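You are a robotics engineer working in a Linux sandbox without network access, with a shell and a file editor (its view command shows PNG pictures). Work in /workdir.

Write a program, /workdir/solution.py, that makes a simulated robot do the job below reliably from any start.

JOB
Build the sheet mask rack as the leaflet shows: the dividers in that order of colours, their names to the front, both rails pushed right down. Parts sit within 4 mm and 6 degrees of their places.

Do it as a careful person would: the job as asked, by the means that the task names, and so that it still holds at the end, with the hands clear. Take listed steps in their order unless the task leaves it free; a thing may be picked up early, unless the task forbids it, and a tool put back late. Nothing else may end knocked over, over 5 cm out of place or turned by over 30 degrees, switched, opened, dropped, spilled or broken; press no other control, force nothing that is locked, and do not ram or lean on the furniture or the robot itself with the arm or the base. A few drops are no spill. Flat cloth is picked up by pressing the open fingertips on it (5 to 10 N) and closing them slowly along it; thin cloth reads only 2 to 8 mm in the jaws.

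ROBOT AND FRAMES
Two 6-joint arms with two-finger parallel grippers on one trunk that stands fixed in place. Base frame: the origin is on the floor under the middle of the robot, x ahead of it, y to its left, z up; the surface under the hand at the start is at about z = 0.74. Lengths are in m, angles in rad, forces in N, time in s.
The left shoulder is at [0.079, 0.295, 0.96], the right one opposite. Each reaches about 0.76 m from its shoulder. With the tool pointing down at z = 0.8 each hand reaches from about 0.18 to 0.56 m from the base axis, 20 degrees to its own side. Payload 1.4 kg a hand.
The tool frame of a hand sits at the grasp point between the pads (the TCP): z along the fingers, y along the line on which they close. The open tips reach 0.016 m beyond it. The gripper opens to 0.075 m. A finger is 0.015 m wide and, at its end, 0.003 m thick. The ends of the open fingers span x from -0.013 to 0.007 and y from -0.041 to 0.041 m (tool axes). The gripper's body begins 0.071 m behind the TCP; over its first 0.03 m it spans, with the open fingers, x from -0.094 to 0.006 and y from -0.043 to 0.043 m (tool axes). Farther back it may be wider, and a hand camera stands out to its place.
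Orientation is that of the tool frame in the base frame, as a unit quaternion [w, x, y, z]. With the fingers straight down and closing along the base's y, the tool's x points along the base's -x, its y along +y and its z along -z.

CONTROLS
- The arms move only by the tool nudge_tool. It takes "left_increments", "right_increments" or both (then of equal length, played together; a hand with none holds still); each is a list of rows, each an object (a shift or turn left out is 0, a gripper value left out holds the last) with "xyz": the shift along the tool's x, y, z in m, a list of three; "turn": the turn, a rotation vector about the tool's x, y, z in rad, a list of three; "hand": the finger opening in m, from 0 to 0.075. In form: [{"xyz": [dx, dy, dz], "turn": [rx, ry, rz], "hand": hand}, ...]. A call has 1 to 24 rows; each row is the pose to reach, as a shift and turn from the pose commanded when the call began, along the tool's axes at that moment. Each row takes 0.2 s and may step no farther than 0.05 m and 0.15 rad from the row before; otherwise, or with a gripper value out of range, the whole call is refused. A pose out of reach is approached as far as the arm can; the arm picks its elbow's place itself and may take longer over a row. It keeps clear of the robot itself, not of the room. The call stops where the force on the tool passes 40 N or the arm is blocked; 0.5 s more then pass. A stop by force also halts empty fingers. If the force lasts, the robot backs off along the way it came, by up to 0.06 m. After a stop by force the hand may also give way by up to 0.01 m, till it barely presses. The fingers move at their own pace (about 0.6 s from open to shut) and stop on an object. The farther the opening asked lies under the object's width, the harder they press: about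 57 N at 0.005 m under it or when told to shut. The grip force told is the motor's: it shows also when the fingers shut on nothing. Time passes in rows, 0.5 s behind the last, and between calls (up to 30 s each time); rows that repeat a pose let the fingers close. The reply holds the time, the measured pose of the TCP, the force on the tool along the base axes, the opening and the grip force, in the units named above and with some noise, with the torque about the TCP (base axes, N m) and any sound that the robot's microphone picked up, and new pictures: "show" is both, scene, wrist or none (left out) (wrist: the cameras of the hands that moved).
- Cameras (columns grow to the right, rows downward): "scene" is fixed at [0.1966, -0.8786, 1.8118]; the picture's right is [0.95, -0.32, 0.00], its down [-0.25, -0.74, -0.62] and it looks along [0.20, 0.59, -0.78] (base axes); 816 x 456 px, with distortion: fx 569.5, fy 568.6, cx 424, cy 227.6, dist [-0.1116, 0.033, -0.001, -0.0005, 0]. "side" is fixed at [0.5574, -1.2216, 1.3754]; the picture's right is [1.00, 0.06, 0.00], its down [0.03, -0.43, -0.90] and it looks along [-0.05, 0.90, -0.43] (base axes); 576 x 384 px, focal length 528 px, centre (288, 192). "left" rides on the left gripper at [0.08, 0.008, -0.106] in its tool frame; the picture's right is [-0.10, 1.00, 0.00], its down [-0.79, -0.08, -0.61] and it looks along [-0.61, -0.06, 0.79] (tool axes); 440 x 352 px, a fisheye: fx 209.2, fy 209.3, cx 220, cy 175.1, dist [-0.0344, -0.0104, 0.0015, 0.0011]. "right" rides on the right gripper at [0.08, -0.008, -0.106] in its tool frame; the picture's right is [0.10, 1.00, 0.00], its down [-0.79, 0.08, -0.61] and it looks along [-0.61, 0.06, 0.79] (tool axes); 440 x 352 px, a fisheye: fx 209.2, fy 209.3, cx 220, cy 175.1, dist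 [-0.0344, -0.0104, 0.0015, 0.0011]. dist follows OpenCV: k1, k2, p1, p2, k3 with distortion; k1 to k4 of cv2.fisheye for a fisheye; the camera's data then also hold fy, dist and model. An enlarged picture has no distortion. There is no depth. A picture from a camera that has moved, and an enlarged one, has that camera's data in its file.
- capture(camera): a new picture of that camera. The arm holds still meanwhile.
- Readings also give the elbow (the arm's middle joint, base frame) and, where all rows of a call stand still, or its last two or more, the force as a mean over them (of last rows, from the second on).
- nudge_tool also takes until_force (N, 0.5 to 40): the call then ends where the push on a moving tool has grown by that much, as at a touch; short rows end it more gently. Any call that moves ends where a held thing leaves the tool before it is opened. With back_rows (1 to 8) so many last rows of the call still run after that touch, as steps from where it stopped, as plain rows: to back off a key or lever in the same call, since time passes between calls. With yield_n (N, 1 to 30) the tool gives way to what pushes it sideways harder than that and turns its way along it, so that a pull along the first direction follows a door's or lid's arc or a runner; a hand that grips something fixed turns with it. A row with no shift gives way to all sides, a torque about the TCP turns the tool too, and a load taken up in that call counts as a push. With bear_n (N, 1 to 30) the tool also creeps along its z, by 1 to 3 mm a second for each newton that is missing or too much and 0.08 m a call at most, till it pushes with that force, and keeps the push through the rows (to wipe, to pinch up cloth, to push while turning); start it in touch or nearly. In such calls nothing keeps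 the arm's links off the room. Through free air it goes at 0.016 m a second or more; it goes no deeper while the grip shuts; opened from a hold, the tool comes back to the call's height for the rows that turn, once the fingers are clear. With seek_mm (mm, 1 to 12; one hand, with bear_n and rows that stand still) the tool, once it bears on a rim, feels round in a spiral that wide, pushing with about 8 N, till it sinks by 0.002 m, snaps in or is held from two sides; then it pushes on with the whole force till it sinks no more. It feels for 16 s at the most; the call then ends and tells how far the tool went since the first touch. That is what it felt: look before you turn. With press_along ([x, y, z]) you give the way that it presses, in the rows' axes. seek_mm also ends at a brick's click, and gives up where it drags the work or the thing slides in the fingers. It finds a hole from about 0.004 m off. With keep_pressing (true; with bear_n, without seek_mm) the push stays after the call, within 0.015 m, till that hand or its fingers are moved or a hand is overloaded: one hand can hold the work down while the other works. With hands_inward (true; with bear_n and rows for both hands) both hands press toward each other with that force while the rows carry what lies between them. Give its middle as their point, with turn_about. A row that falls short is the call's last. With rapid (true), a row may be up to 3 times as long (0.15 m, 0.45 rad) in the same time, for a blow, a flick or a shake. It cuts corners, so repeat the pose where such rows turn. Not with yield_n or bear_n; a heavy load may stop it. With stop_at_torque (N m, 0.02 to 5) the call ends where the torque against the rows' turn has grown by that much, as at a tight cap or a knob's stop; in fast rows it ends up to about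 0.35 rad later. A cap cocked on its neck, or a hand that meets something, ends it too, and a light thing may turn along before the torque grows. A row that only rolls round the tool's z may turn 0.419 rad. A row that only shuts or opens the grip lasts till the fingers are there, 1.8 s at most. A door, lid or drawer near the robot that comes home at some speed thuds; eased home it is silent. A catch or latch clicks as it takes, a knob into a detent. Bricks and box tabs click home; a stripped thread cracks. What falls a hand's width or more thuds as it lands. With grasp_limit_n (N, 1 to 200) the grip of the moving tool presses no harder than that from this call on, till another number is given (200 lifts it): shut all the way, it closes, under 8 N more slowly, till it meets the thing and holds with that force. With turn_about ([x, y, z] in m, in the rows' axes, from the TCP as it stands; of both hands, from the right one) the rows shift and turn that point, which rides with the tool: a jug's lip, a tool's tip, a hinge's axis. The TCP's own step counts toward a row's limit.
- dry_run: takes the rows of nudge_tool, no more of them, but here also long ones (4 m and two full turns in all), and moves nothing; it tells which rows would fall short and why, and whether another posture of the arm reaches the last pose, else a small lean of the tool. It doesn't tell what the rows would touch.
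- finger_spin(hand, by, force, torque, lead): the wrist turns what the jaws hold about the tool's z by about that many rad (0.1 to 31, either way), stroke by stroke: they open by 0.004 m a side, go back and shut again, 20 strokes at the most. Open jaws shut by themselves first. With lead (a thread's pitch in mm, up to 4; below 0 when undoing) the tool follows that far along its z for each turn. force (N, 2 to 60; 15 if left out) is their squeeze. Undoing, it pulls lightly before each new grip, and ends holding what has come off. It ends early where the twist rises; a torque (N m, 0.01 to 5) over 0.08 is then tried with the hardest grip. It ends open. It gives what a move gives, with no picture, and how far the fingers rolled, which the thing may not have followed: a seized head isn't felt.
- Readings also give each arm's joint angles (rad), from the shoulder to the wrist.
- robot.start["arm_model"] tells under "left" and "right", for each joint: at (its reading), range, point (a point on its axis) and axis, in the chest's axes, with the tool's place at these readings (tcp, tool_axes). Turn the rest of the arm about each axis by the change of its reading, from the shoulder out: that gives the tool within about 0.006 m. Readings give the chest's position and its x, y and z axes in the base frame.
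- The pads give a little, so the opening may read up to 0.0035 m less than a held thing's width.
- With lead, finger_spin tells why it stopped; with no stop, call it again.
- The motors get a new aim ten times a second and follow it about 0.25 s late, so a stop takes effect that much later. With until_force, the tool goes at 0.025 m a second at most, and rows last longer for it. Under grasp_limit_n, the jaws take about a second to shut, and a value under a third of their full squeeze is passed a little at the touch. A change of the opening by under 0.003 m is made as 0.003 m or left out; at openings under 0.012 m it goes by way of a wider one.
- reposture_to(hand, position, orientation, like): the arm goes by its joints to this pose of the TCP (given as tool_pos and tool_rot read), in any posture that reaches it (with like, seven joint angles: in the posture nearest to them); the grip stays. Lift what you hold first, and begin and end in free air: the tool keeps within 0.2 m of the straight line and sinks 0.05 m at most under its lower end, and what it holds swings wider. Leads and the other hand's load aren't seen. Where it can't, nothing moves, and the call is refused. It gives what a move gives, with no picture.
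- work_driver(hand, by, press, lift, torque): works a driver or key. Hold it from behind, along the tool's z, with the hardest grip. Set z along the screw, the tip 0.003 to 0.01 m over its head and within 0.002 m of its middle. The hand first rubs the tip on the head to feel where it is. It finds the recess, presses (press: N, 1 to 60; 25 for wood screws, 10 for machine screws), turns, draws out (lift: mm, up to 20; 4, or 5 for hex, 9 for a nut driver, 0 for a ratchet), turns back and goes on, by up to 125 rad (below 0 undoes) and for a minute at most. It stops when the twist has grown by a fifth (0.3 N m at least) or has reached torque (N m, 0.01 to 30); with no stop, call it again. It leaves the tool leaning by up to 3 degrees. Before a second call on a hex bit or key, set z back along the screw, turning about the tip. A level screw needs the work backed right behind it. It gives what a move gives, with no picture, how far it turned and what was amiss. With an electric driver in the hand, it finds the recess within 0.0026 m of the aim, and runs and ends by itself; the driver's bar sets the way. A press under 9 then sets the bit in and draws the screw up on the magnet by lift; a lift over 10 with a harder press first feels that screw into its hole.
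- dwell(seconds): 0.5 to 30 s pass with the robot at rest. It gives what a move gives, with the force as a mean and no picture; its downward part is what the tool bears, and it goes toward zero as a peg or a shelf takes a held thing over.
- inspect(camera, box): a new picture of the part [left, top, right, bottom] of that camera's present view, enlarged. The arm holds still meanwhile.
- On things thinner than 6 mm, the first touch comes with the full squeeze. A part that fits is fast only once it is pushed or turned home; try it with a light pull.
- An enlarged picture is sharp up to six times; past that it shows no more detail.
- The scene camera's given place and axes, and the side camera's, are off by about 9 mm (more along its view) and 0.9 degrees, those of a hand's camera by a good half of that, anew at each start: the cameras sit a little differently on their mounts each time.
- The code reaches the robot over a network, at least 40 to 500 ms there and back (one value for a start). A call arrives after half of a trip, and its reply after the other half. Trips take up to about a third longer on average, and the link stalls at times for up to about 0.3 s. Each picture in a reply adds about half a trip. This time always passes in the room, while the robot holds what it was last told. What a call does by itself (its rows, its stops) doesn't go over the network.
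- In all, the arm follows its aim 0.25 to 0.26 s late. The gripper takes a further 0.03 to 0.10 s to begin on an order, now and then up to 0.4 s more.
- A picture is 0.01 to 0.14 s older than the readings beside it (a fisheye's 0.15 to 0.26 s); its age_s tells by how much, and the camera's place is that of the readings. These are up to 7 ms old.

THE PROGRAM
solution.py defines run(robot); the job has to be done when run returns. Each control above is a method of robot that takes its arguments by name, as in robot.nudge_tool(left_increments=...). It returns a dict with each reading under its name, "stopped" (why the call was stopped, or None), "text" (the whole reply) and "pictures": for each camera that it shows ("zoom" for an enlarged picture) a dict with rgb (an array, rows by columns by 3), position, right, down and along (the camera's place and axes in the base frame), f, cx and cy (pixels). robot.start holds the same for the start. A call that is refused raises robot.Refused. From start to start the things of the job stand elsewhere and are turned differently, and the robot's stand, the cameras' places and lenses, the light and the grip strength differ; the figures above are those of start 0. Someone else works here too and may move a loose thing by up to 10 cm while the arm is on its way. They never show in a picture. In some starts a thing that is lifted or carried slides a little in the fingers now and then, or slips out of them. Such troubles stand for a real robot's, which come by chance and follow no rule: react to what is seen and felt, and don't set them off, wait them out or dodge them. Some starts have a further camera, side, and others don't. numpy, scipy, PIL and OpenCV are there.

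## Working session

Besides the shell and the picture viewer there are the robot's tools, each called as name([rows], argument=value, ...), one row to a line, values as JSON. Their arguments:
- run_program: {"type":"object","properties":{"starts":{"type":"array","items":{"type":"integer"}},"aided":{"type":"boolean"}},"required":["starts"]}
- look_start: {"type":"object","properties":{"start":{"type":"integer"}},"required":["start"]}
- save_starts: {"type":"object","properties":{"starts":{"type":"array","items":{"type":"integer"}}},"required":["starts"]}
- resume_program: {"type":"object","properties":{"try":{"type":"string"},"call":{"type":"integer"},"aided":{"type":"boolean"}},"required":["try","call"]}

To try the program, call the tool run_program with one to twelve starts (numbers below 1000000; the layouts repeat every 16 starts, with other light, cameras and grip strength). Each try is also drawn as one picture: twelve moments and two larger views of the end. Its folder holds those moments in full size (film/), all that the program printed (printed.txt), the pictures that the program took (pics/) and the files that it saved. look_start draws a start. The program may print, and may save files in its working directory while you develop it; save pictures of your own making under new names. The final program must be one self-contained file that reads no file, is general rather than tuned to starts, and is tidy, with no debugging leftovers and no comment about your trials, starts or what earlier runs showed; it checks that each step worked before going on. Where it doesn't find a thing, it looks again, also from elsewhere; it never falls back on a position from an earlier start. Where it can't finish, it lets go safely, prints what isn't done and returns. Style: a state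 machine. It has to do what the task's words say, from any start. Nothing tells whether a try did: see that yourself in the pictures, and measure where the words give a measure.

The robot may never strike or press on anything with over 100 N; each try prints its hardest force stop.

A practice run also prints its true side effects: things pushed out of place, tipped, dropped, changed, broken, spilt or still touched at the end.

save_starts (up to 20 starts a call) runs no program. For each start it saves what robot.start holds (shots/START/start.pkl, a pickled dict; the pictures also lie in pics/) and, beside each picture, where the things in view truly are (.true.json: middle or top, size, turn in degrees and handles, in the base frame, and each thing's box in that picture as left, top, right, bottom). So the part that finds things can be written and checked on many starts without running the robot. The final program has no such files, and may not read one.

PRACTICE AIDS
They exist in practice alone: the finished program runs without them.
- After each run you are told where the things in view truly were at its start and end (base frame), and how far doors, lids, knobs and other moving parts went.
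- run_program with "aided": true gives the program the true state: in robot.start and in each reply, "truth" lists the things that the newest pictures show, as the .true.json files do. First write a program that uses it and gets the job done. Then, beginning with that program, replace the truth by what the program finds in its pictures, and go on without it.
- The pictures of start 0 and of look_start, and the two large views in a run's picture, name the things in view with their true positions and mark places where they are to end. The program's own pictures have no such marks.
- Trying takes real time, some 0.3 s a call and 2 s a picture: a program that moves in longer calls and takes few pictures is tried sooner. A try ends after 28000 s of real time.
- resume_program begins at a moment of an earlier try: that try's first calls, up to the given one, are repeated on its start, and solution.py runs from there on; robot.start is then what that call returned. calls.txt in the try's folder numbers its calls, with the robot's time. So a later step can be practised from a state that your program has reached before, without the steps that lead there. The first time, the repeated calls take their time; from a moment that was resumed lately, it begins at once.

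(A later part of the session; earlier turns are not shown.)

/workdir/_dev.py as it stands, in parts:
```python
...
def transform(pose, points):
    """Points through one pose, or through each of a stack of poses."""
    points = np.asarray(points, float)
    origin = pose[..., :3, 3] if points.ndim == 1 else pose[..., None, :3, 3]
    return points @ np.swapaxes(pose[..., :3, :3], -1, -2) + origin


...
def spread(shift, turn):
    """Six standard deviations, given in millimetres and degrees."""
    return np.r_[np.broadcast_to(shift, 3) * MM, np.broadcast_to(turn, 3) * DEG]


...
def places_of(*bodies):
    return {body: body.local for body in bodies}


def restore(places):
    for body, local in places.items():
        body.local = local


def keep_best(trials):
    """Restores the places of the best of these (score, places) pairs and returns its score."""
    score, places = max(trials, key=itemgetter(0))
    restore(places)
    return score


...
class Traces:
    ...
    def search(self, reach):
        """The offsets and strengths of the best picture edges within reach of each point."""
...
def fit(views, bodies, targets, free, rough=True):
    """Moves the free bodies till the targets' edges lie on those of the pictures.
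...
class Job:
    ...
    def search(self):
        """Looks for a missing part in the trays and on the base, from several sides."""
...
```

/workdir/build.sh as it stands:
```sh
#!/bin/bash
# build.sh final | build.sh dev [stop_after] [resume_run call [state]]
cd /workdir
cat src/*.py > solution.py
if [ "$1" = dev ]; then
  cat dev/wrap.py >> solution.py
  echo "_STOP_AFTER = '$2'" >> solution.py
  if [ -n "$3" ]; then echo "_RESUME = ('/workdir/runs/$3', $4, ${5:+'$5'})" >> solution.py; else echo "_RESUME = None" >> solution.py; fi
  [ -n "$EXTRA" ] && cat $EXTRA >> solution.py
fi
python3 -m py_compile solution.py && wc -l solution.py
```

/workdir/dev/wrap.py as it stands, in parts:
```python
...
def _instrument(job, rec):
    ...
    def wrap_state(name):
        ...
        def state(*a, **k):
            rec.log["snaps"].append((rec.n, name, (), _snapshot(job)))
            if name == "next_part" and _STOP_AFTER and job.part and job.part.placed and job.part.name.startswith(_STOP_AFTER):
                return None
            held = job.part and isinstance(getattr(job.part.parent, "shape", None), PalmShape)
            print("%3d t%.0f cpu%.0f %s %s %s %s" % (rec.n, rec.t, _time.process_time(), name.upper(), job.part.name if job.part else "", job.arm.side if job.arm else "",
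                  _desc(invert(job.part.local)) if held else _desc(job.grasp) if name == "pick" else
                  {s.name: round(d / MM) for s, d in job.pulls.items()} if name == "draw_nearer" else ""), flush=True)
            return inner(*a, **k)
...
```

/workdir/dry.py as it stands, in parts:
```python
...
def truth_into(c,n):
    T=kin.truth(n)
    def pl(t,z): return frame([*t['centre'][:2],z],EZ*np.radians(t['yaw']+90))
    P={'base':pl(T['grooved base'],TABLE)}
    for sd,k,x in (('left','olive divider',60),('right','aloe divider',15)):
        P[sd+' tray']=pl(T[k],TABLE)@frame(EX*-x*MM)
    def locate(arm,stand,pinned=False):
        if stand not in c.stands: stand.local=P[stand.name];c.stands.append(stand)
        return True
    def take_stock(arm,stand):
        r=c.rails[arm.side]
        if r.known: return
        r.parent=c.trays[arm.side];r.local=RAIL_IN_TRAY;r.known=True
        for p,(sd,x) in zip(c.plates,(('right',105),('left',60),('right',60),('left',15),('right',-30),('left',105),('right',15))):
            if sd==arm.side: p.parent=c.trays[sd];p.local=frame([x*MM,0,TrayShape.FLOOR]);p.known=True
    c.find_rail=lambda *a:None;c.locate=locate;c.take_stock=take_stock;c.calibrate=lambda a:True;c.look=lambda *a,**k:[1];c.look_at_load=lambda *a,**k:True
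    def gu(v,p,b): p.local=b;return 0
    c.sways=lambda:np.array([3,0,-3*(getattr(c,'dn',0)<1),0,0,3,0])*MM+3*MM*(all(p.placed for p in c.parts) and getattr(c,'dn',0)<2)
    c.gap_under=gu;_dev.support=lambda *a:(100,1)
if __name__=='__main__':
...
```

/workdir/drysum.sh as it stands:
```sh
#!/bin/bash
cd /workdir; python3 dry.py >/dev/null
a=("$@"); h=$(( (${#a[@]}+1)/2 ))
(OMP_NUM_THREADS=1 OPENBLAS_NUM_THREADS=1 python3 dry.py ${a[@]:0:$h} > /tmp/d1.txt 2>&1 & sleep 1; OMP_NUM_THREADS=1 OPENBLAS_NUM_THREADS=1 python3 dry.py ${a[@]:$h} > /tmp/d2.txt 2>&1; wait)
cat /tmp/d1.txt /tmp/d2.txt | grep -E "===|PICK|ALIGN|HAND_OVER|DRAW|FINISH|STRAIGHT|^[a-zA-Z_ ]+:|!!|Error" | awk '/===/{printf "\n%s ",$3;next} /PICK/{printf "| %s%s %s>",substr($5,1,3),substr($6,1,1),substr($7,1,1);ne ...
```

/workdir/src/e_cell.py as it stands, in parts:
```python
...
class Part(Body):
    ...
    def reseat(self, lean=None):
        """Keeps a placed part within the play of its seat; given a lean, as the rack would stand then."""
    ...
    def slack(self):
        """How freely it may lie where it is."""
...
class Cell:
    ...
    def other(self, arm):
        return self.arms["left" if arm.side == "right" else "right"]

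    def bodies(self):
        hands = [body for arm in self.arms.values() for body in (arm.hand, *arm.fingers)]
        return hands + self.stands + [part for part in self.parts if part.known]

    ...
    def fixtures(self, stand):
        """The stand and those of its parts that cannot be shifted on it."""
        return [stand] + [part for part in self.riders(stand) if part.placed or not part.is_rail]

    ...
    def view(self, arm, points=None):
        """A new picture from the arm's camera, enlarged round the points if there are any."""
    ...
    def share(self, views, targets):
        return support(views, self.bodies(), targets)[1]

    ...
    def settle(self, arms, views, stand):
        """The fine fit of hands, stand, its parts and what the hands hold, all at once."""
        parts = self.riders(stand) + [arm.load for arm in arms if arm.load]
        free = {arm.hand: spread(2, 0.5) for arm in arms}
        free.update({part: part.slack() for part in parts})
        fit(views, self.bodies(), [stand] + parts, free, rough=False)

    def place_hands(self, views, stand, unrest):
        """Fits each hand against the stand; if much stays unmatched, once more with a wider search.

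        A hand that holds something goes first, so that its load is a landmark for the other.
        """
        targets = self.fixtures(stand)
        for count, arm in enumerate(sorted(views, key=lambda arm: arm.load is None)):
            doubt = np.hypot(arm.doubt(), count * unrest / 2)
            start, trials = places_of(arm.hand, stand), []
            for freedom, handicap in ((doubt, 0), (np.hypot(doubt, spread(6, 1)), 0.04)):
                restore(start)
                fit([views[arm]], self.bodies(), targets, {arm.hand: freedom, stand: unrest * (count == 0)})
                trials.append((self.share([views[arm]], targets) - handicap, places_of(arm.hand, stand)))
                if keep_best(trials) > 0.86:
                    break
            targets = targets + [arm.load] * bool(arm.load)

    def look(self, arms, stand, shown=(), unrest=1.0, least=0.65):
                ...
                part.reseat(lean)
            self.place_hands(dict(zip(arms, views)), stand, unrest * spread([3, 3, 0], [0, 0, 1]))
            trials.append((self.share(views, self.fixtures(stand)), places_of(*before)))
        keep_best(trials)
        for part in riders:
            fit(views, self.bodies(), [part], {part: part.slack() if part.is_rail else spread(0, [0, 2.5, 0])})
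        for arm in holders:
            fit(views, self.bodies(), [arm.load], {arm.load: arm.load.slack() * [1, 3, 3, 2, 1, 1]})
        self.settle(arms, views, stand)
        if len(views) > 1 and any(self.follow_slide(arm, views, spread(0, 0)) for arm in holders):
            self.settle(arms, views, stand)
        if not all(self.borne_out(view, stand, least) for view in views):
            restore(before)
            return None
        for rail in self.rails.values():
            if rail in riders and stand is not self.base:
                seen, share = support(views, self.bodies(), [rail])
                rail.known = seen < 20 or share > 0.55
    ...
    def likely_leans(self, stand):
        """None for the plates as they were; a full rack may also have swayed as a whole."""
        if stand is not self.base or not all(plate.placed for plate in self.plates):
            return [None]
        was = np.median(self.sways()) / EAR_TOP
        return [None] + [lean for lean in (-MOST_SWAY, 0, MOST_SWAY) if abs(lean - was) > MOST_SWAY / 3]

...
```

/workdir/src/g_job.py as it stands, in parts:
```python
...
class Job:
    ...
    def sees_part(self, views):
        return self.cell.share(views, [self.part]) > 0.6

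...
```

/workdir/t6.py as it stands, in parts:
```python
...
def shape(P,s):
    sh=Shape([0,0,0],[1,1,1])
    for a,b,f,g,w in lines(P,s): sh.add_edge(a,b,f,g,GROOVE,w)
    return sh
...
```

```bash
cd /workdir && python3 - <<'E'
s=open('src/e_cell.py').read()
i,j=s.index('    def place_hands(self'),s.index('        self.settle(arms, views, stand)\n        if len(views) > 1')
s=s[:i]+'''    def place_hands(self, views, stand, unrest, by_load):
        """Fits each hand against the stand; if much stays unmatched, once more with a wider search.

        A hand that holds something goes first, so that its load can be a landmark for the other.
        """
        targets = self.fixtures(stand)
        for count, arm in enumerate(sorted(views, key=lambda arm: arm.load is None)):
            doubt = np.hypot(arm.doubt(), count * unrest / 2)
            start, trials = places_of(arm.hand, stand), []
            for freedom, handicap in ((doubt, 0), (np.hypot(doubt, spread(6, 1)), 0.04)):
                restore(start)
                fit([views[arm]], self.bodies(), targets, {arm.hand: freedom, stand: unrest * (count == 0)})
                trials.append((self.share([views[arm]], targets) - handicap, places_of(arm.hand, stand)))
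                if keep_best(trials) > 0.86:
                    break
            if by_load and arm.load:
                targets.append(arm.load)

    def look(self, arms, stand, shown=(), unrest=1.0, least=0.65):
        """Brings the hands and the stand up to date. Returns the views, or None if they don't fit."""
        focus = np.vstack([transform(body.pose, body.shape.surface) for body in (stand, *shown)])
        views = [self.view(arm, focus) for arm in arms]
        riders, holders = self.riders(stand), [arm for arm in arms if arm.load]
        loads, trials = [arm.load for arm in holders], []
        before = places_of(stand, *riders, *loads, *(arm.hand for arm in arms))
        guesses = [(lean, False) for lean in self.likely_leans(stand)]
        if len(views) > 1 and any(not load.is_rail for load in loads):
            guesses.append((None, True))
        for lean, by_load in guesses:
            restore(before)
            for part in riders:
                part.reseat(lean)
            self.place_hands(dict(zip(arms, views)), stand, unrest * spread([3, 3, 0], [0, 0, 1]), by_load)
            for load in loads:
                fit(views, self.bodies(), [load], {load: load.slack() * [1, 3, 3, 2, 1, 1]})
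            trials.append((self.share(views, self.fixtures(stand) + loads), places_of(*before)))
        keep_best(trials)
        for part in riders:
            fit(views, self.bodies(), [part], {part: part.slack() if part.is_rail else spread(0, [0, 2.5, 0])})
'''+s[j:]
open('src/e_cell.py','w').write(s)
E
export OMP_NUM_THREADS=1 OPENBLAS_NUM_THREADS=1; (python3 regress.py 017_start1 0 412 > /tmp/r1.txt 2>&1 & sleep 2; python3 regress.py 017_start6 0 428 > /tmp/r2.txt 2>&1; wait); cat /tmp/r1.txt /tmp/r2.txt
```

```text
57 look ok back plat  [l 354 0.88] [r 671 0.93] err [-0.7  1.5  3.4]
90 looks 1.5s each; mean share 0.930; 58 median [ 0.3  0.4 -0.3] p90 [1.3 1.2 2.4]
108 look ok back plat  load 8/1 s0.94 [l 333 0.98] [r 407 0.96] err [ 1.5 -0.7 -0.7]
112 look ok back plat  load 10/0 s0.94 [l 341 0.99] [r 407 0.96] err [ 1.6 -1.6 -0.8]
115 look ok back plat  load 11/0 s0.90 [l 340 0.95] [r 444 0.97] err [ 0.7 -1.2 -1.1]
138 look_at_load ok olive div  load 1/5 s0.94
156 look ok olive div  load 12/0 s0.92 [l 494 0.94] [r 529 0.93] err [ 1.  -0.6 -0.8]
160 look ok olive div  load 11/0 s0.92 [l 492 0.93] [r 524 0.93] err [ 1.8 -0.5 -0.6]
164 look ok olive div  load 9/0 s0.89 [l 481 0.97] [r 507 0.93] err [ 1.2 -0.4 -0.6]
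168 look ok olive div  load 11/0 s0.93 [l 488 0.96] [r 521 0.92] err [ 1.2 -0.2 -1. ]
172 look ok olive div  load 11/0 s0.90 [l 486 0.97] [r 507 0.93] err [ 1.7  0.1 -0.9]
176 look ok olive div  load 10/0 s0.89 [l 470 0.96] [r 540 0.91] err [ 1.2 -0.9 -1. ]
179 look ok olive div  load 11/0 s0.91 [l 471 0.97] [r 540 0.91] err [ 0.6 -0.1 -0.9]
204 look ok cucumber   load 19/1 s0.93 [l 357 0.94] [r 525 0.94] err [ 1.7 -0.2 -0.2]
430 look ok left rail  load 14/1 s0.65 [r 385 0.91] [l 482 0.93] err [ 21.6 -10.9 -44.3]
99 looks 1.5s each; mean share 0.932; 57 median [ 1.  -0.3 -0.7] p90 [1.9 1.1 1.5]
```

View /workdir/v/a.png

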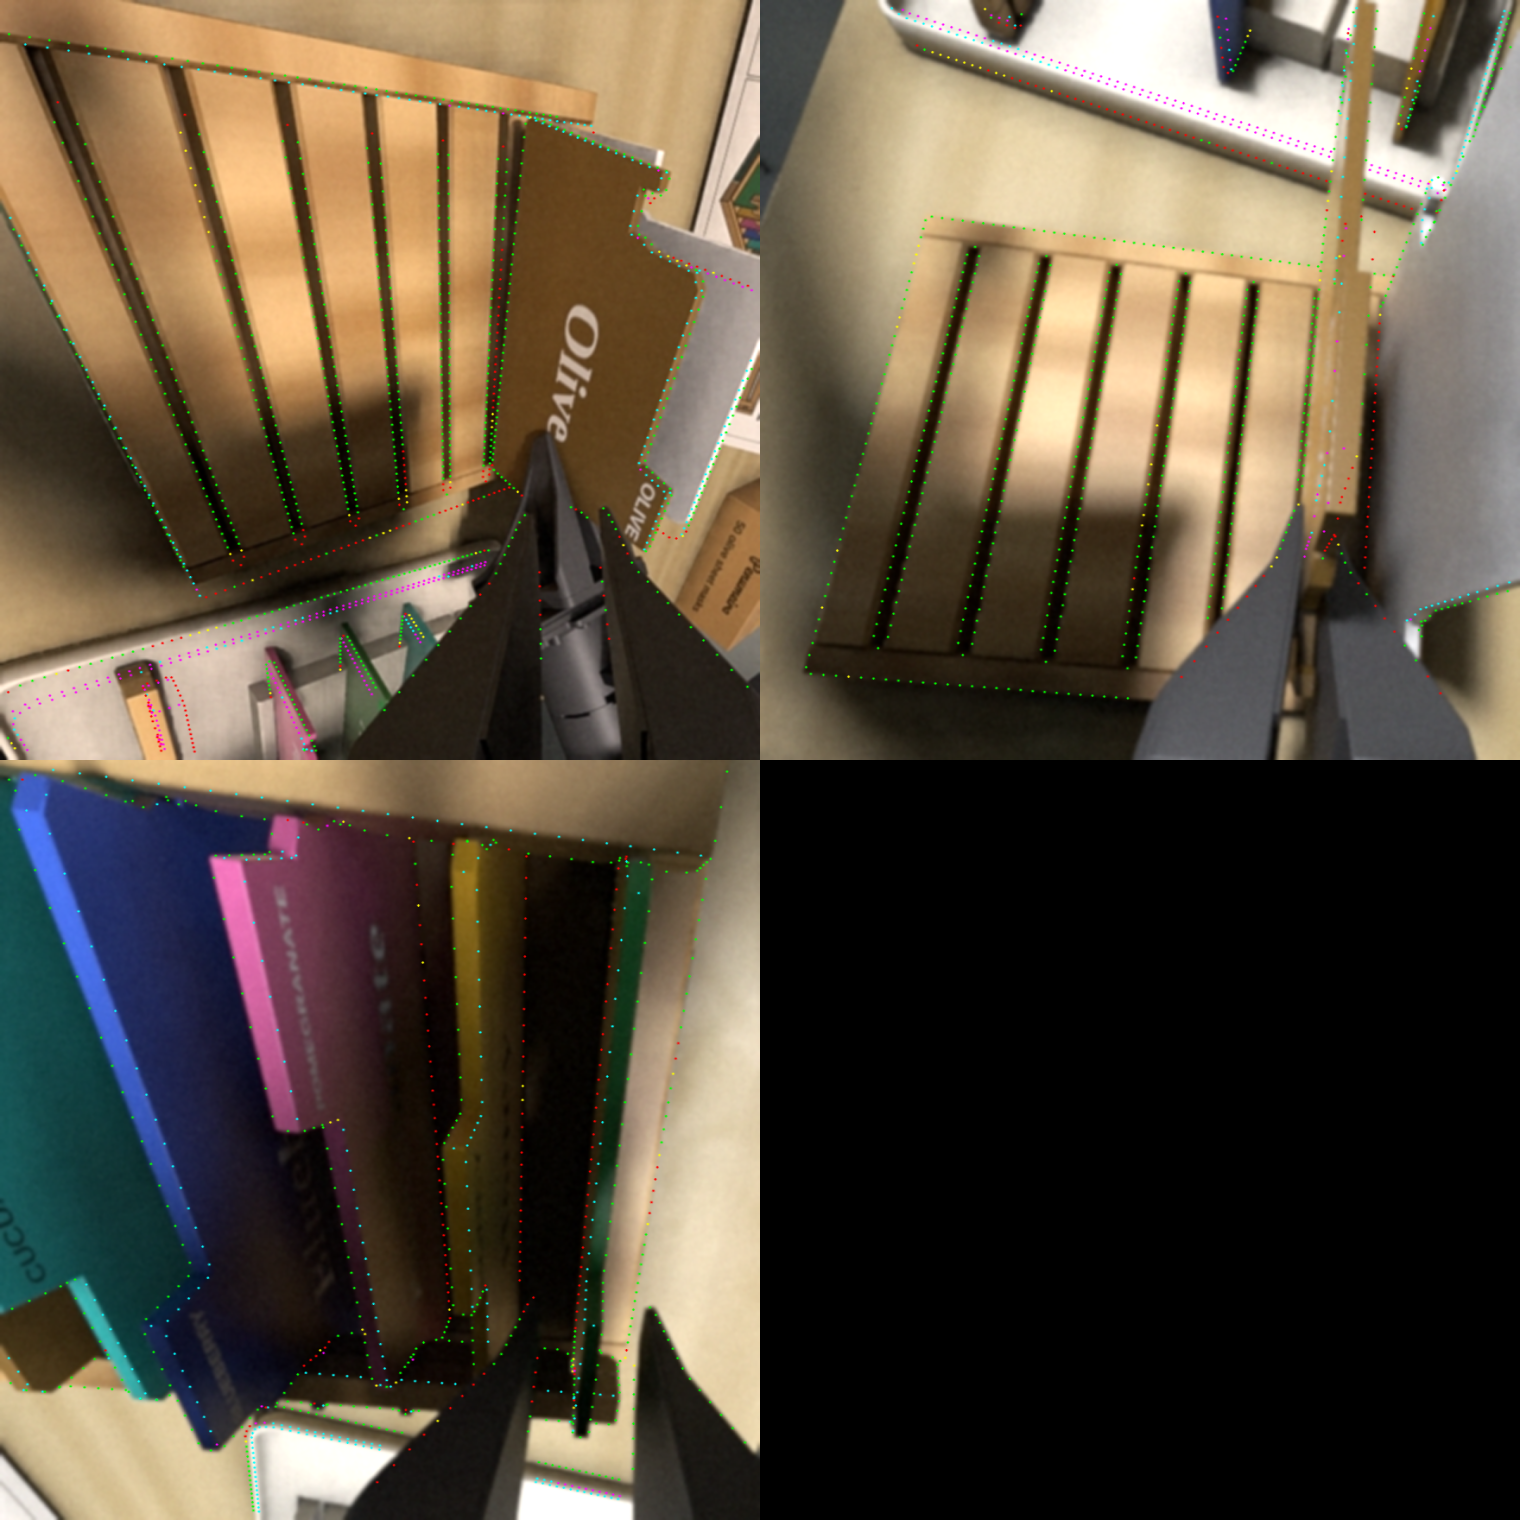

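```bash
cd /workdir && tail -32 runs/017_start6/trace.txt | sed -E 's/off \[.*\]//' | cut -c1-150; python3 tr.py 017_start6 "back plate" | awk '$1>500'; sed -i 's/return self.cell.share(views, \[self.part\]) > 0.6$/return self.cell.share(views, [self.part]) > 0.72/' src/g_job.py; grep -n "> 0.72" src/g_job.py; sed -i 's/_dev.support=lambda \*a:(100,1)/_dev.support=lambda *a:(100,1)/' dry.py; ./drysum.sh 1 10
```

```text
      614 look FAIL [r 37 0.95]
      615 look FAIL [r 37 0.95]
tidy_up: the right tray is not where it was
615 t1173 cpu202 RECOVER  right 
617 t1181 cpu202 SURVEY  right 
      620 look ok base 1.2/0.1 Rhand 2.0/0.5 [r 707 0.93] sway 3.8 4.3 4.6 4.9 4.6 4.6 4.5
      622 look ok Rtray 0.8/0.0 Rhand 1.6/0.4 [r 197 0.96]
      623 take_stock - Rhand 0.4/0.1 [r 182 0.98]
      626 look ok base 1.6/0.2 Lhand 3.1/0.3 [l 633 0.93] sway 4.2 4.2 4.3 4.6 4.3 4.2 4.2
      628 look ok Ltray 0.1/0.2 Lhand 1.7/0.2 [l 167 0.99]
      629 take_stock - Lhand 0.8/0.2 [l 176 0.98]
630 t1206 cpu205 NEXT_PART  right 
630 t1206 cpu205 TIDY_UP  right 
630 t1206 cpu205 STRAIGHTEN  right 
      634 look ok base 1.3/0.1 Rhand 1.7/0.5 [r 673 0.90] sway 4.1 3.9 4.3 4.6 4.3 4.3 4.2
      636 look ok base 0.4/0.1 Rhand 0.6/0.2 [r 617 0.89] sway 5.0 4.6 4.7 5.1 4.7 4.6 4.4
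      638 look ok base 0.8/0.2 Rhand 0.5/0.2 [r 488 0.88] sway 4.2 4.6 4.8 5.1 4.6 4.5 4.4
      645 look ok base 5.8/0.5 Rhand 3.3/0.6 [r 621 0.88] sway 2.2 1.8 2.0 2.1 2.0 1.9 1.7
645 t1232 cpu210 NEXT_PART  right 
645 t1232 cpu210 TIDY_UP  right 
645 t1232 cpu210 STRAIGHTEN  right 
      648 look ok base 2.0/0.4 Rhand 2.7/0.4 [r 646 0.86] sway 0.9 0.7 0.7 0.8 0.6 0.6 0.5
      650 look ok base 0.1/0.0 Rhand 0.4/0.3 [r 601 0.81] sway 0.8 0.4 0.5 0.6 0.4 0.4 0.4
      652 look ok base 0.4/0.1 Rhand 0.4/0.3 [r 493 0.79] sway 0.9 1.1 0.9 0.9 0.6 0.6 0.7
      659 look ok base 1.1/0.0 Rhand 0.7/0.1 [r 589 0.82] sway 1.1 0.4 0.3 0.4 0.1 0.0 -0.5
659 t1255 cpu214 NEXT_PART  right 
659 t1255 cpu214 TIDY_UP  right 
659 t1255 cpu214 LOOK_OVER  right 
      664 look ok base 3.0/0.1 Lhand 1.5/0.5 [l 808 0.95] sway 0.3 0.7 0.7 0.7 0.8 0.8 0.4
      668 look ok base 2.0/0.4 Rhand 2.3/0.4 [r 722 0.94] sway -0.2 -1.0 0.3 0.5 0.1 0.2 -0.2
668 t1280 cpu217 FINISH  right 
The rack is built.
521 nudge_t t1000 back plate [566, -114, 814, -89, 0]
534 nudge_t t1027 back plate [570, -114, 814, -89, 3]
642 nudge_t t1229 back plate [565, -114, 814, -89, 1]
111:        return self.cell.share(views, [self.part]) > 0.72

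1 | bacp r>r | olid l>xr | cucd r>r | blud r>r | pomd r>r | hond l>l | alod r>r S | lefr r>r | rigr r>r S t590 cpu46
10 | bacp r>r | bacp r>r | olid l>xr | cucd r>r | blud l>xr | pomd r>r | hond l>l | alod r>r S | lefr l>l | rigr r>r S t652 cpu56
```

```bash
cd /workdir && python3 - <<'E'
s=open('dev/wrap.py').read()
s=s.replace('''            held = job.part and''','''            if name == "recover" and (cell.setbacks > 4 or rec.n > 1100):
                print("dev: gave up"); return None
            held = job.part and''')
s=s.replace('''if not _re.match(r"\\s*\\d+ (t\\d|\\w+ (ok|-))", l)][-14:]: print(l[:170])''','''if not _re.match(r"\\s*(\\d+ (t\\d|\\w+ (ok|-))|call \\d+ STOP stopped in row \\d+ \\(\\w+ hand\\): the force on the tool changed)", l)][-8:]: print(l[:130])''')
open('dev/wrap.py','w').write(s)
E
./build.sh dev
```

```text
2169 solution.py
```

run_program(starts=[2,5,7,10,15,1], aided=true)

```text
start 2: the program ran to its end; ended at 1025 s after 490 calls; force stops 0; side effects: none; picture: runs/018_start2/film.png
truly, at the start (base frame, m): grooved base middle [0.473, -0.174, 0.751], turned -91.0 degrees; back plate middle [0.587, -0.414, 0.811], turned -83.0 degrees; olive divider middle [0.506, 0.09, 0.801], turned -91.0 degrees; cucumber divider middle [0.536, -0.42, 0.801], turned -83.0 degrees; blueberry divider middle [0.461, 0.091, 0.801], turned -91.0 degrees; pomegranate divider middle [0.449, -0.43, 0.795], turned -83.0 degrees; honey divider middle [0.553, 0.089, 0.795], turned -91.0 degrees; aloe divider middle [0.494, -0.425, 0.795], turned -83.0 degrees; notched rail middle [0.356, 0.094, 0.755], turned -1.0 degrees; notched rail middle [0.388, -0.438, 0.755], turned 7.0 degrees; left file tray middle [0.448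, 0.092, 0.75], turned -91.0 degrees; right file tray middle [0.479, -0.427, 0.75], turned -83.0 degrees
truly, at the end (base frame, m): grooved base middle [0.436, -0.173, 0.751], turned -90.0 degrees; back plate middle [0.517, -0.174, 0.814], turned -90.0 degrees; olive divider middle [0.49, -0.174, 0.804], turned -90.0 degrees; cucumber divider middle [0.462, -0.174, 0.804], turned -90.0 degrees; blueberry divider middle [0.434, -0.173, 0.804], turned -90.0 degrees; pomegranate divider middle [0.406, -0.173, 0.798], turned -90.0 degrees; honey divider middle [0.378, -0.173, 0.798], turned -90.0 degrees; aloe divider middle [0.351, -0.173, 0.799], turned -90.0 degrees; notched rail middle [0.434, -0.107, 0.81], turned -90.0 degrees; notched rail middle [0.434, -0.24, 0.81], turned 90.0 degrees; right file tray middle [0.48, -0.427, 0.75], turned -83.0 degrees; left file tray middle [0.448, 0.092, 0.75], turned -91.0 degrees
truly, parts that move: pink gift box right back ear turns from 90 (shut) to 0 (open) degrees: 0 at the start, 0 to 0 on the way, 0 at the end; pink gift box right lid wing turns from 90 (shut) to 0 (open) degrees: 0 at the start, 0 to 0 on the way, 0 at the end; pink gift box lid flap turns from 90 (shut) to 0 (open) degrees: 0 at the start, 0 to 0 on the way, 0 at the end; pink gift box lid turns from 90 (shut) to 0 (open) degrees: 0 at the start, 0 to 0 on the way, 0 at the end; pink gift box right front ear turns from 90 (shut) to 0 (open) degrees: -0 at the start, -0 to -0 on the way, -0 at the end; pink gift box right side turns from 90 (shut) to 0 (open) degrees: 0 at the start, 0 to 0 on the way, 0 at the end
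      16 locate FAIL [l 424 0.36]
      19 locate FAIL [l 423 0.29]
      22 locate FAIL [l 374 0.46]
      25 locate FAIL [l 421 0.44]
   call 371   (['left hand out of reach, approached as far as the arm can'], 'row 3 (row 3: the arm would meet the other arm; shor
The rack is built.

start 5: the program ran to its end; ended at 1036 s after 465 calls; force stops 0; side effects: none; picture: runs/018_start5/film.png
truly, at the start (base frame, m): grooved base middle [0.436, -0.168, 0.751], turned -89.0 degrees; back plate middle [0.496, -0.439, 0.811], turned -93.0 degrees; olive divider middle [0.427, 0.213, 0.801], turned -95.0 degrees; cucumber divider middle [0.446, -0.437, 0.801], turned -93.0 degrees; blueberry divider middle [0.383, 0.217, 0.801], turned -95.0 degrees; pomegranate divider middle [0.358, -0.433, 0.795], turned -93.0 degrees; honey divider middle [0.475, 0.209, 0.795], turned -95.0 degrees; aloe divider middle [0.403, -0.435, 0.795], turned -93.0 degrees; notched rail middle [0.278, 0.226, 0.755], turned -5.0 degrees; notched rail middle [0.296, -0.43, 0.755], turned -3.0 degrees; left file tray middle [0.37, 0.218, 0.75], turned -95.0 degrees; right file tray middle [0.388, -0.434, 0.75], turned -93.0 degrees
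truly, at the end (base frame, m): grooved base middle [0.436, -0.168, 0.751], turned -89.0 degrees; back plate middle [0.518, -0.167, 0.814], turned -89.0 degrees; olive divider middle [0.49, -0.168, 0.804], turned -89.0 degrees; cucumber divider middle [0.462, -0.168, 0.804], turned -89.0 degrees; blueberry divider middle [0.434, -0.168, 0.804], turned -89.0 degrees; pomegranate divider middle [0.406, -0.168, 0.798], turned -89.0 degrees; honey divider middle [0.378, -0.169, 0.798], turned -89.0 degrees; aloe divider middle [0.351, -0.169, 0.799], turned -89.0 degrees; notched rail middle [0.434, -0.102, 0.81], turned 91.0 degrees; notched rail middle [0.435, -0.235, 0.81], turned 91.0 degrees; right file tray middle [0.388, -0.434, 0.75], turned -93.0 degrees; left file tray middle [0.37, 0.218, 0.75], turned -95.0 degrees
      7 locate FAIL Rtray 42.2/2.6 [r 155 0.86]
      21 locate FAIL Ltray 113.6/5.2 [l 117 0.67]
   call 293   (['right hand out of reach, approached as far as the arm can'], 'row 3 (row 3: the arm would meet the other arm; sho
   call 294   (['right hand out of reach, approached as far as the arm can'], 'row 1 (row 1: the arm would meet the other arm; sho
align: the right arm does not reach the aloe divider's place
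The rack is built.

start 7: the program ran to its end; ended at 588 s after 290 calls; force stops 0; side effects: none; picture: runs/018_start7/film.png
truly, at the start (base frame, m): grooved base middle [0.493, -0.158, 0.751], turned -91.0 degrees; back plate middle [0.589, -0.417, 0.811], turned -75.0 degrees; olive divider middle [0.522, 0.094, 0.801], turned -99.0 degrees; cucumber divider middle [0.54, -0.429, 0.801], turned -75.0 degrees; blueberry divider middle [0.478, 0.101, 0.801], turned -99.0 degrees; pomegranate divider middle [0.455, -0.451, 0.795], turned -75.0 degrees; honey divider middle [0.569, 0.087, 0.795], turned -99.0 degrees; aloe divider middle [0.498, -0.44, 0.795], turned -75.0 degrees; notched rail middle [0.374, 0.116, 0.755], turned -9.0 degrees; notched rail middle [0.395, -0.467, 0.755], turned 15.0 degrees; left file tray middle [0.465, 0.103, 0.75], turned -99.0 degrees; right file tray middle [0.484, -0.444, 0.75], turned -75.0 degrees
truly, at the end (base frame, m): grooved base middle [0.493, -0.158, 0.751], turned -91.0 degrees; back plate middle [0.589, -0.417, 0.811], turned -75.0 degrees; olive divider middle [0.522, 0.094, 0.801], turned -99.0 degrees; cucumber divider middle [0.54, -0.429, 0.801], turned -75.0 degrees; blueberry divider middle [0.478, 0.101, 0.801], turned -99.0 degrees; pomegranate divider middle [0.455, -0.451, 0.795], turned -75.0 degrees; honey divider middle [0.569, 0.087, 0.795], turned -99.0 degrees; aloe divider middle [0.498, -0.44, 0.795], turned -75.0 degrees; notched rail middle [0.374, 0.116, 0.755], turned -9.0 degrees; notched rail middle [0.395, -0.467, 0.755], turned 15.0 degrees; left file tray middle [0.465, 0.103, 0.75], turned -99.0 degrees; right file tray middle [0.484, -0.444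, 0.75], turned -75.0 degrees; rack leaflet middle [0.795, -0.2, 0.873], turned -95.0 degrees
      15 locate FAIL [l 395 0.15]
      18 locate FAIL [l 397 0.12]
search: the back plate is not to be seen
search: the back plate is not to be seen
search: the back plate is not to be seen
search: the back plate is not to be seen
search: the back plate is not to be seen
dev: gave up

start 10: the program ran to its end; ended at 214 s after 108 calls; force stops 0; side effects: none; picture: runs/018_start10/film.png
truly, at the start (base frame, m): grooved base middle [0.431, -0.175, 0.751], turned -93.0 degrees; back plate middle [0.537, -0.47, 0.811], turned -100.0 degrees; olive divider middle [0.474, 0.194, 0.801], turned -83.0 degrees; cucumber divider middle [0.487, -0.461, 0.801], turned -100.0 degrees; blueberry divider middle [0.429, 0.189, 0.801], turned -83.0 degrees; pomegranate divider middle [0.401, -0.446, 0.795], turned -100.0 degrees; honey divider middle [0.521, 0.2, 0.795], turned -83.0 degrees; aloe divider middle [0.445, -0.454, 0.795], turned -100.0 degrees; notched rail middle [0.325, 0.176, 0.755], turned 7.0 degrees; notched rail middle [0.34, -0.435, 0.755], turned -10.0 degrees; right file tray middle [0.43, -0.451, 0.75], turned -100.0 degrees; left file tray middle [0.416, 0.187, 0.75], turned -83.0 degrees
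truly, at the end (base frame, m): grooved base middle [0.431, -0.175, 0.751], turned -93.0 degrees; back plate middle [0.537, -0.47, 0.811], turned -100.0 degrees; olive divider middle [0.474, 0.194, 0.801], turned -83.0 degrees; cucumber divider middle [0.487, -0.461, 0.801], turned -100.0 degrees; blueberry divider middle [0.429, 0.189, 0.801], turned -83.0 degrees; pomegranate divider middle [0.401, -0.446, 0.795], turned -100.0 degrees; honey divider middle [0.521, 0.2, 0.795], turned -83.0 degrees; aloe divider middle [0.445, -0.454, 0.795], turned -100.0 degrees; notched rail middle [0.325, 0.176, 0.755], turned 7.0 degrees; notched rail middle [0.34, -0.435, 0.755], turned -10.0 degrees; right file tray middle [0.43, -0.451, 0.75], turned -100.0 degrees; left file tray middle [0.416, 0.187, 0.75], turned -83.0 degrees; rack leaflet middle [0.743, -0.208, 0.873], turned -92.0 degrees
      18 locate FAIL Ltray 39.6/10.9 [l 174 0.82]
      21 locate FAIL Ltray 5.4/0.2 [l 180 0.58]
pick: the right arm has no free way
pick: the right arm has no free way
pick: the right arm has no free way
pick: the right arm has no free way
pick: the right arm has no free way
dev: gave up

start 15: the program ran to its end; ended at 1057 s after 515 calls; force stops 0; side effects: none; picture: runs/018_start15/film.png
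truly, at the start (base frame, m): grooved base middle [0.477, -0.165, 0.751], turned -98.0 degrees; back plate middle [0.582, -0.406, 0.811], turned -92.0 degrees; olive divider middle [0.522, 0.133, 0.801], turned -87.0 degrees; cucumber divider middle [0.531, -0.405, 0.801], turned -92.0 degrees; blueberry divider middle [0.477, 0.131, 0.801], turned -87.0 degrees; pomegranate divider middle [0.443, -0.402, 0.795], turned -92.0 degrees; honey divider middle [0.569, 0.136, 0.795], turned -87.0 degrees; aloe divider middle [0.488, -0.403, 0.795], turned -92.0 degrees; notched rail middle [0.373, 0.125, 0.755], turned 3.0 degrees; notched rail middle [0.381, -0.401, 0.755], turned -2.0 degrees; left file tray middle [0.464, 0.13, 0.75], turned -87.0 degrees; right file tray middle [0.473, -0.403, 0.75], turned -92.0 degrees
truly, at the end (base frame, m): grooved base middle [0.477, -0.166, 0.751], turned -98.0 degrees; back plate middle [0.561, -0.176, 0.814], turned -98.0 degrees; olive divider middle [0.533, -0.172, 0.804], turned -98.0 degrees; cucumber divider middle [0.505, -0.169, 0.804], turned -98.0 degrees; blueberry divider middle [0.478, -0.165, 0.804], turned -98.0 degrees; pomegranate divider middle [0.45, -0.161, 0.798], turned -98.0 degrees; honey divider middle [0.422, -0.158, 0.798], turned -98.0 degrees; aloe divider middle [0.394, -0.154, 0.798], turned -98.0 degrees; notched rail middle [0.486, -0.099, 0.81], turned -98.0 degrees; notched rail middle [0.469, -0.231, 0.81], turned 83.0 degrees; right file tray middle [0.434, -0.399, 0.75], turned -91.0 degrees; left file tray middle [0.464, 0.13, 0.75], turned -87.0 degrees
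truly, parts that move: pink gift box right lid wing turns from 90 (shut) to 0 (open) degrees: 0 at the start, 0 to 0 on the way, 0 at the end; pink gift box right back ear turns from 90 (shut) to 0 (open) degrees: 0 at the start, 0 to 0 on the way, 0 at the end; pink gift box right front ear turns from 90 (shut) to 0 (open) degrees: -0 at the start, -0 to -0 on the way, -0 at the end
      15 locate FAIL [l 480 0.13]
      18 locate FAIL [l 477 0.13]
The rack is built.

start 1: the program ran to its end; ended at 1033 s after 476 calls; force stops 0; side effects: none; picture: runs/018_start1/film.png
truly, at the start (base frame, m): grooved base middle [0.42, -0.173, 0.751], turned -102.0 degrees; back plate middle [0.532, -0.45, 0.811], turned -84.0 degrees; olive divider middle [0.488, 0.136, 0.801], turned -69.0 degrees; cucumber divider middle [0.481, -0.456, 0.801], turned -84.0 degrees; blueberry divider middle [0.446, 0.12, 0.801], turned -69.0 degrees; pomegranate divider middle [0.394, -0.466, 0.795], turned -84.0 degrees; honey divider middle [0.532, 0.153, 0.795], turned -69.0 degrees; aloe divider middle [0.439, -0.461, 0.795], turned -84.0 degrees; notched rail middle [0.348, 0.082, 0.755], turned 21.0 degrees; notched rail middle [0.333, -0.472, 0.755], turned 6.0 degrees; right file tray middle [0.424, -0.462, 0.75], turned -84.0 degrees
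truly, at the end (base frame, m): grooved base middle [0.42, -0.173, 0.751], turned -102.0 degrees; back plate middle [0.502, -0.19, 0.814], turned -102.0 degrees; olive divider middle [0.475, -0.185, 0.804], turned -102.0 degrees; cucumber divider middle [0.448, -0.179, 0.804], turned -102.0 degrees; blueberry divider middle [0.42, -0.174, 0.804], turned -102.0 degrees; pomegranate divider middle [0.393, -0.168, 0.798], turned -102.0 degrees; honey divider middle [0.365, -0.162, 0.798], turned -102.0 degrees; aloe divider middle [0.338, -0.157, 0.798], turned -102.0 degrees; notched rail middle [0.433, -0.109, 0.809], turned -102.0 degrees; notched rail middle [0.407, -0.239, 0.809], turned 78.0 degrees; right file tray middle [0.424, -0.462, 0.75], turned -84.0 degrees; left file tray middle [0.435, 0.115, 0.75], turned -69.0 degrees
The rack is built.
```

```bash
cd /workdir; head -32 runs/018_start7/trace.txt | cut -c1-130; echo; sed -n 1,30p runs/018_start10/trace.txt | cut -c1-130
```

```text
  0 t0 cpu1 SURVEY   
      2 calibrate ok
      4 locate ok base 78.8/1.8 Rhand 2.1/1.1 [r 546 0.99]
      7 locate ok Rtray 84.2/17.1 Rhand 2.5/1.8 [r 157 0.92]
      8 take_stock - Rhand 1.8/0.3 [r 291 0.91]
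      10 find_rail ok at [-2.89  2.12  0.    0.    0.   -0.05] [r 109 0.94]
      13 calibrate ok
      15 locate FAIL [l 395 0.15]
      18 locate FAIL [l 397 0.12]
      21 locate ok Lhand 7.7/5.1 [l 316 0.98]
      24 locate ok Ltray 62.1/6.4 Lhand 1.1/1.4 [l 190 0.92]
      25 take_stock - Lhand 4.1/0.9 [l 336 0.97]
      27 find_rail ok at [-0.22  0.05 -0.    0.    0.   -0.09] [l 111 0.97]
 28 t45 cpu23 NEXT_PART   
 28 t45 cpu23 SEARCH back plate  
      30 look ok Rtray 2.4/0.2 Rhand 5.1/2.3 [r 221 0.80]
      31 take_stock - Rhand 2.4/0.2 [r 270 0.96]
      34 look ok Ltray 2.7/0.6 Lhand 5.9/0.9 [l 279 0.95]
      35 take_stock - Lhand 0.6/0.1 [l 281 0.95]
      38 look ok base 1.0/0.0 Rhand 1.6/0.2 [r 487 0.99]
      39 take_stock - Rhand 1.0/0.1 [r 396 0.99]
      41 look ok Rtray 1.7/0.5 Rhand 2.0/1.6 [r 322 0.93]
      42 take_stock - Rhand 0.2/0.1 [r 324 0.94]
      46 look ok Ltray 1.4/0.1 Lhand 4.9/0.8 [l 326 0.97]
      47 take_stock - Lhand 0.9/0.3 [l 253 0.96]
      51 look ok base 0.6/0.1 Rhand 1.1/0.6 [r 456 0.99]
      52 take_stock - Rhand 0.4/0.1 [r 384 0.99]
      55 look ok Rtray 1.4/0.2 Rhand 2.4/0.6 [r 341 0.94]
      56 take_stock - Rhand 0.7/0.2 [r 312 0.93]
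      60 look ok Ltray 0.4/0.1 Lhand 2.8/0.3 [l 265 0.96]
      61 take_stock - Lhand 0.4/0.4 [l 262 0.96]
      66 look ok base 1.3/0.6 Rhand 3.9/0.9 [r 501 0.99]

  0 t0 cpu1 SURVEY   
      2 calibrate ok
      4 locate ok base 41.9/0.9 Rhand 2.7/2.3 [r 525 0.98]
      7 locate ok Rtray 50.5/6.3 Rhand 1.9/1.1 [r 211 0.93]
      8 take_stock - Rhand 0.9/0.2 [r 470 0.97]
      10 find_rail ok at [-0.39  0.27  0.    0.    0.    0.07] [r 117 0.95]
      13 calibrate ok
      15 locate ok Lhand 11.5/6.1 [l 415 0.99]
      18 locate FAIL Ltray 39.6/10.9 [l 174 0.82]
      21 locate FAIL Ltray 5.4/0.2 [l 180 0.58]
      24 locate ok Ltray 5.5/0.2 Lhand 5.7/1.7 [l 150 0.93]
      25 take_stock - Lhand 3.0/0.6 [l 302 0.94]
      27 find_rail ok at [-2.41 -0.23  0.    0.    0.   -0.15] [l 110 0.94]
 28 t45 cpu23 NEXT_PART   
 28 t45 cpu23 PLAN back plate  
 28 t45 cpu24 PICK back plate right y+15 z86 h-1 l-0
      31 look ok Rtray 1.7/0.0 Rhand 2.2/0.4 [r 505 0.94]
pick: the right arm has no free way
 31 t52 cpu26 RECOVER back plate right 
 32 t58 cpu26 SURVEY back plate right 
      35 look ok base 0.3/0.1 Rhand 1.3/0.3 [r 639 0.99] off [  20.43 -292.64   -3.      0.15    2.31   -7.12]
      37 look ok Rtray 2.3/0.0 Rhand 2.6/0.5 [r 466 0.97]
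      38 take_stock - Rhand 0.3/0.1 [r 450 0.97]
      42 look ok base 0.6/0.1 Lhand 0.9/0.7 [l 481 0.99] off [  16.62 -292.54   -2.99    0.16    2.48   -7.37]
      44 look ok Ltray 2.3/0.1 Lhand 3.0/0.5 [l 387 0.96]
      45 take_stock - Lhand 0.5/0.1 [l 340 0.95]
 46 t85 cpu29 NEXT_PART back plate right 
 46 t85 cpu29 PLAN back plate right 
 46 t85 cpu30 PICK back plate right y+0 z86 h-1 l-0
      50 look ok Rtray 1.8/0.1 Rhand 1.0/0.7 [r 514 0.95]
```

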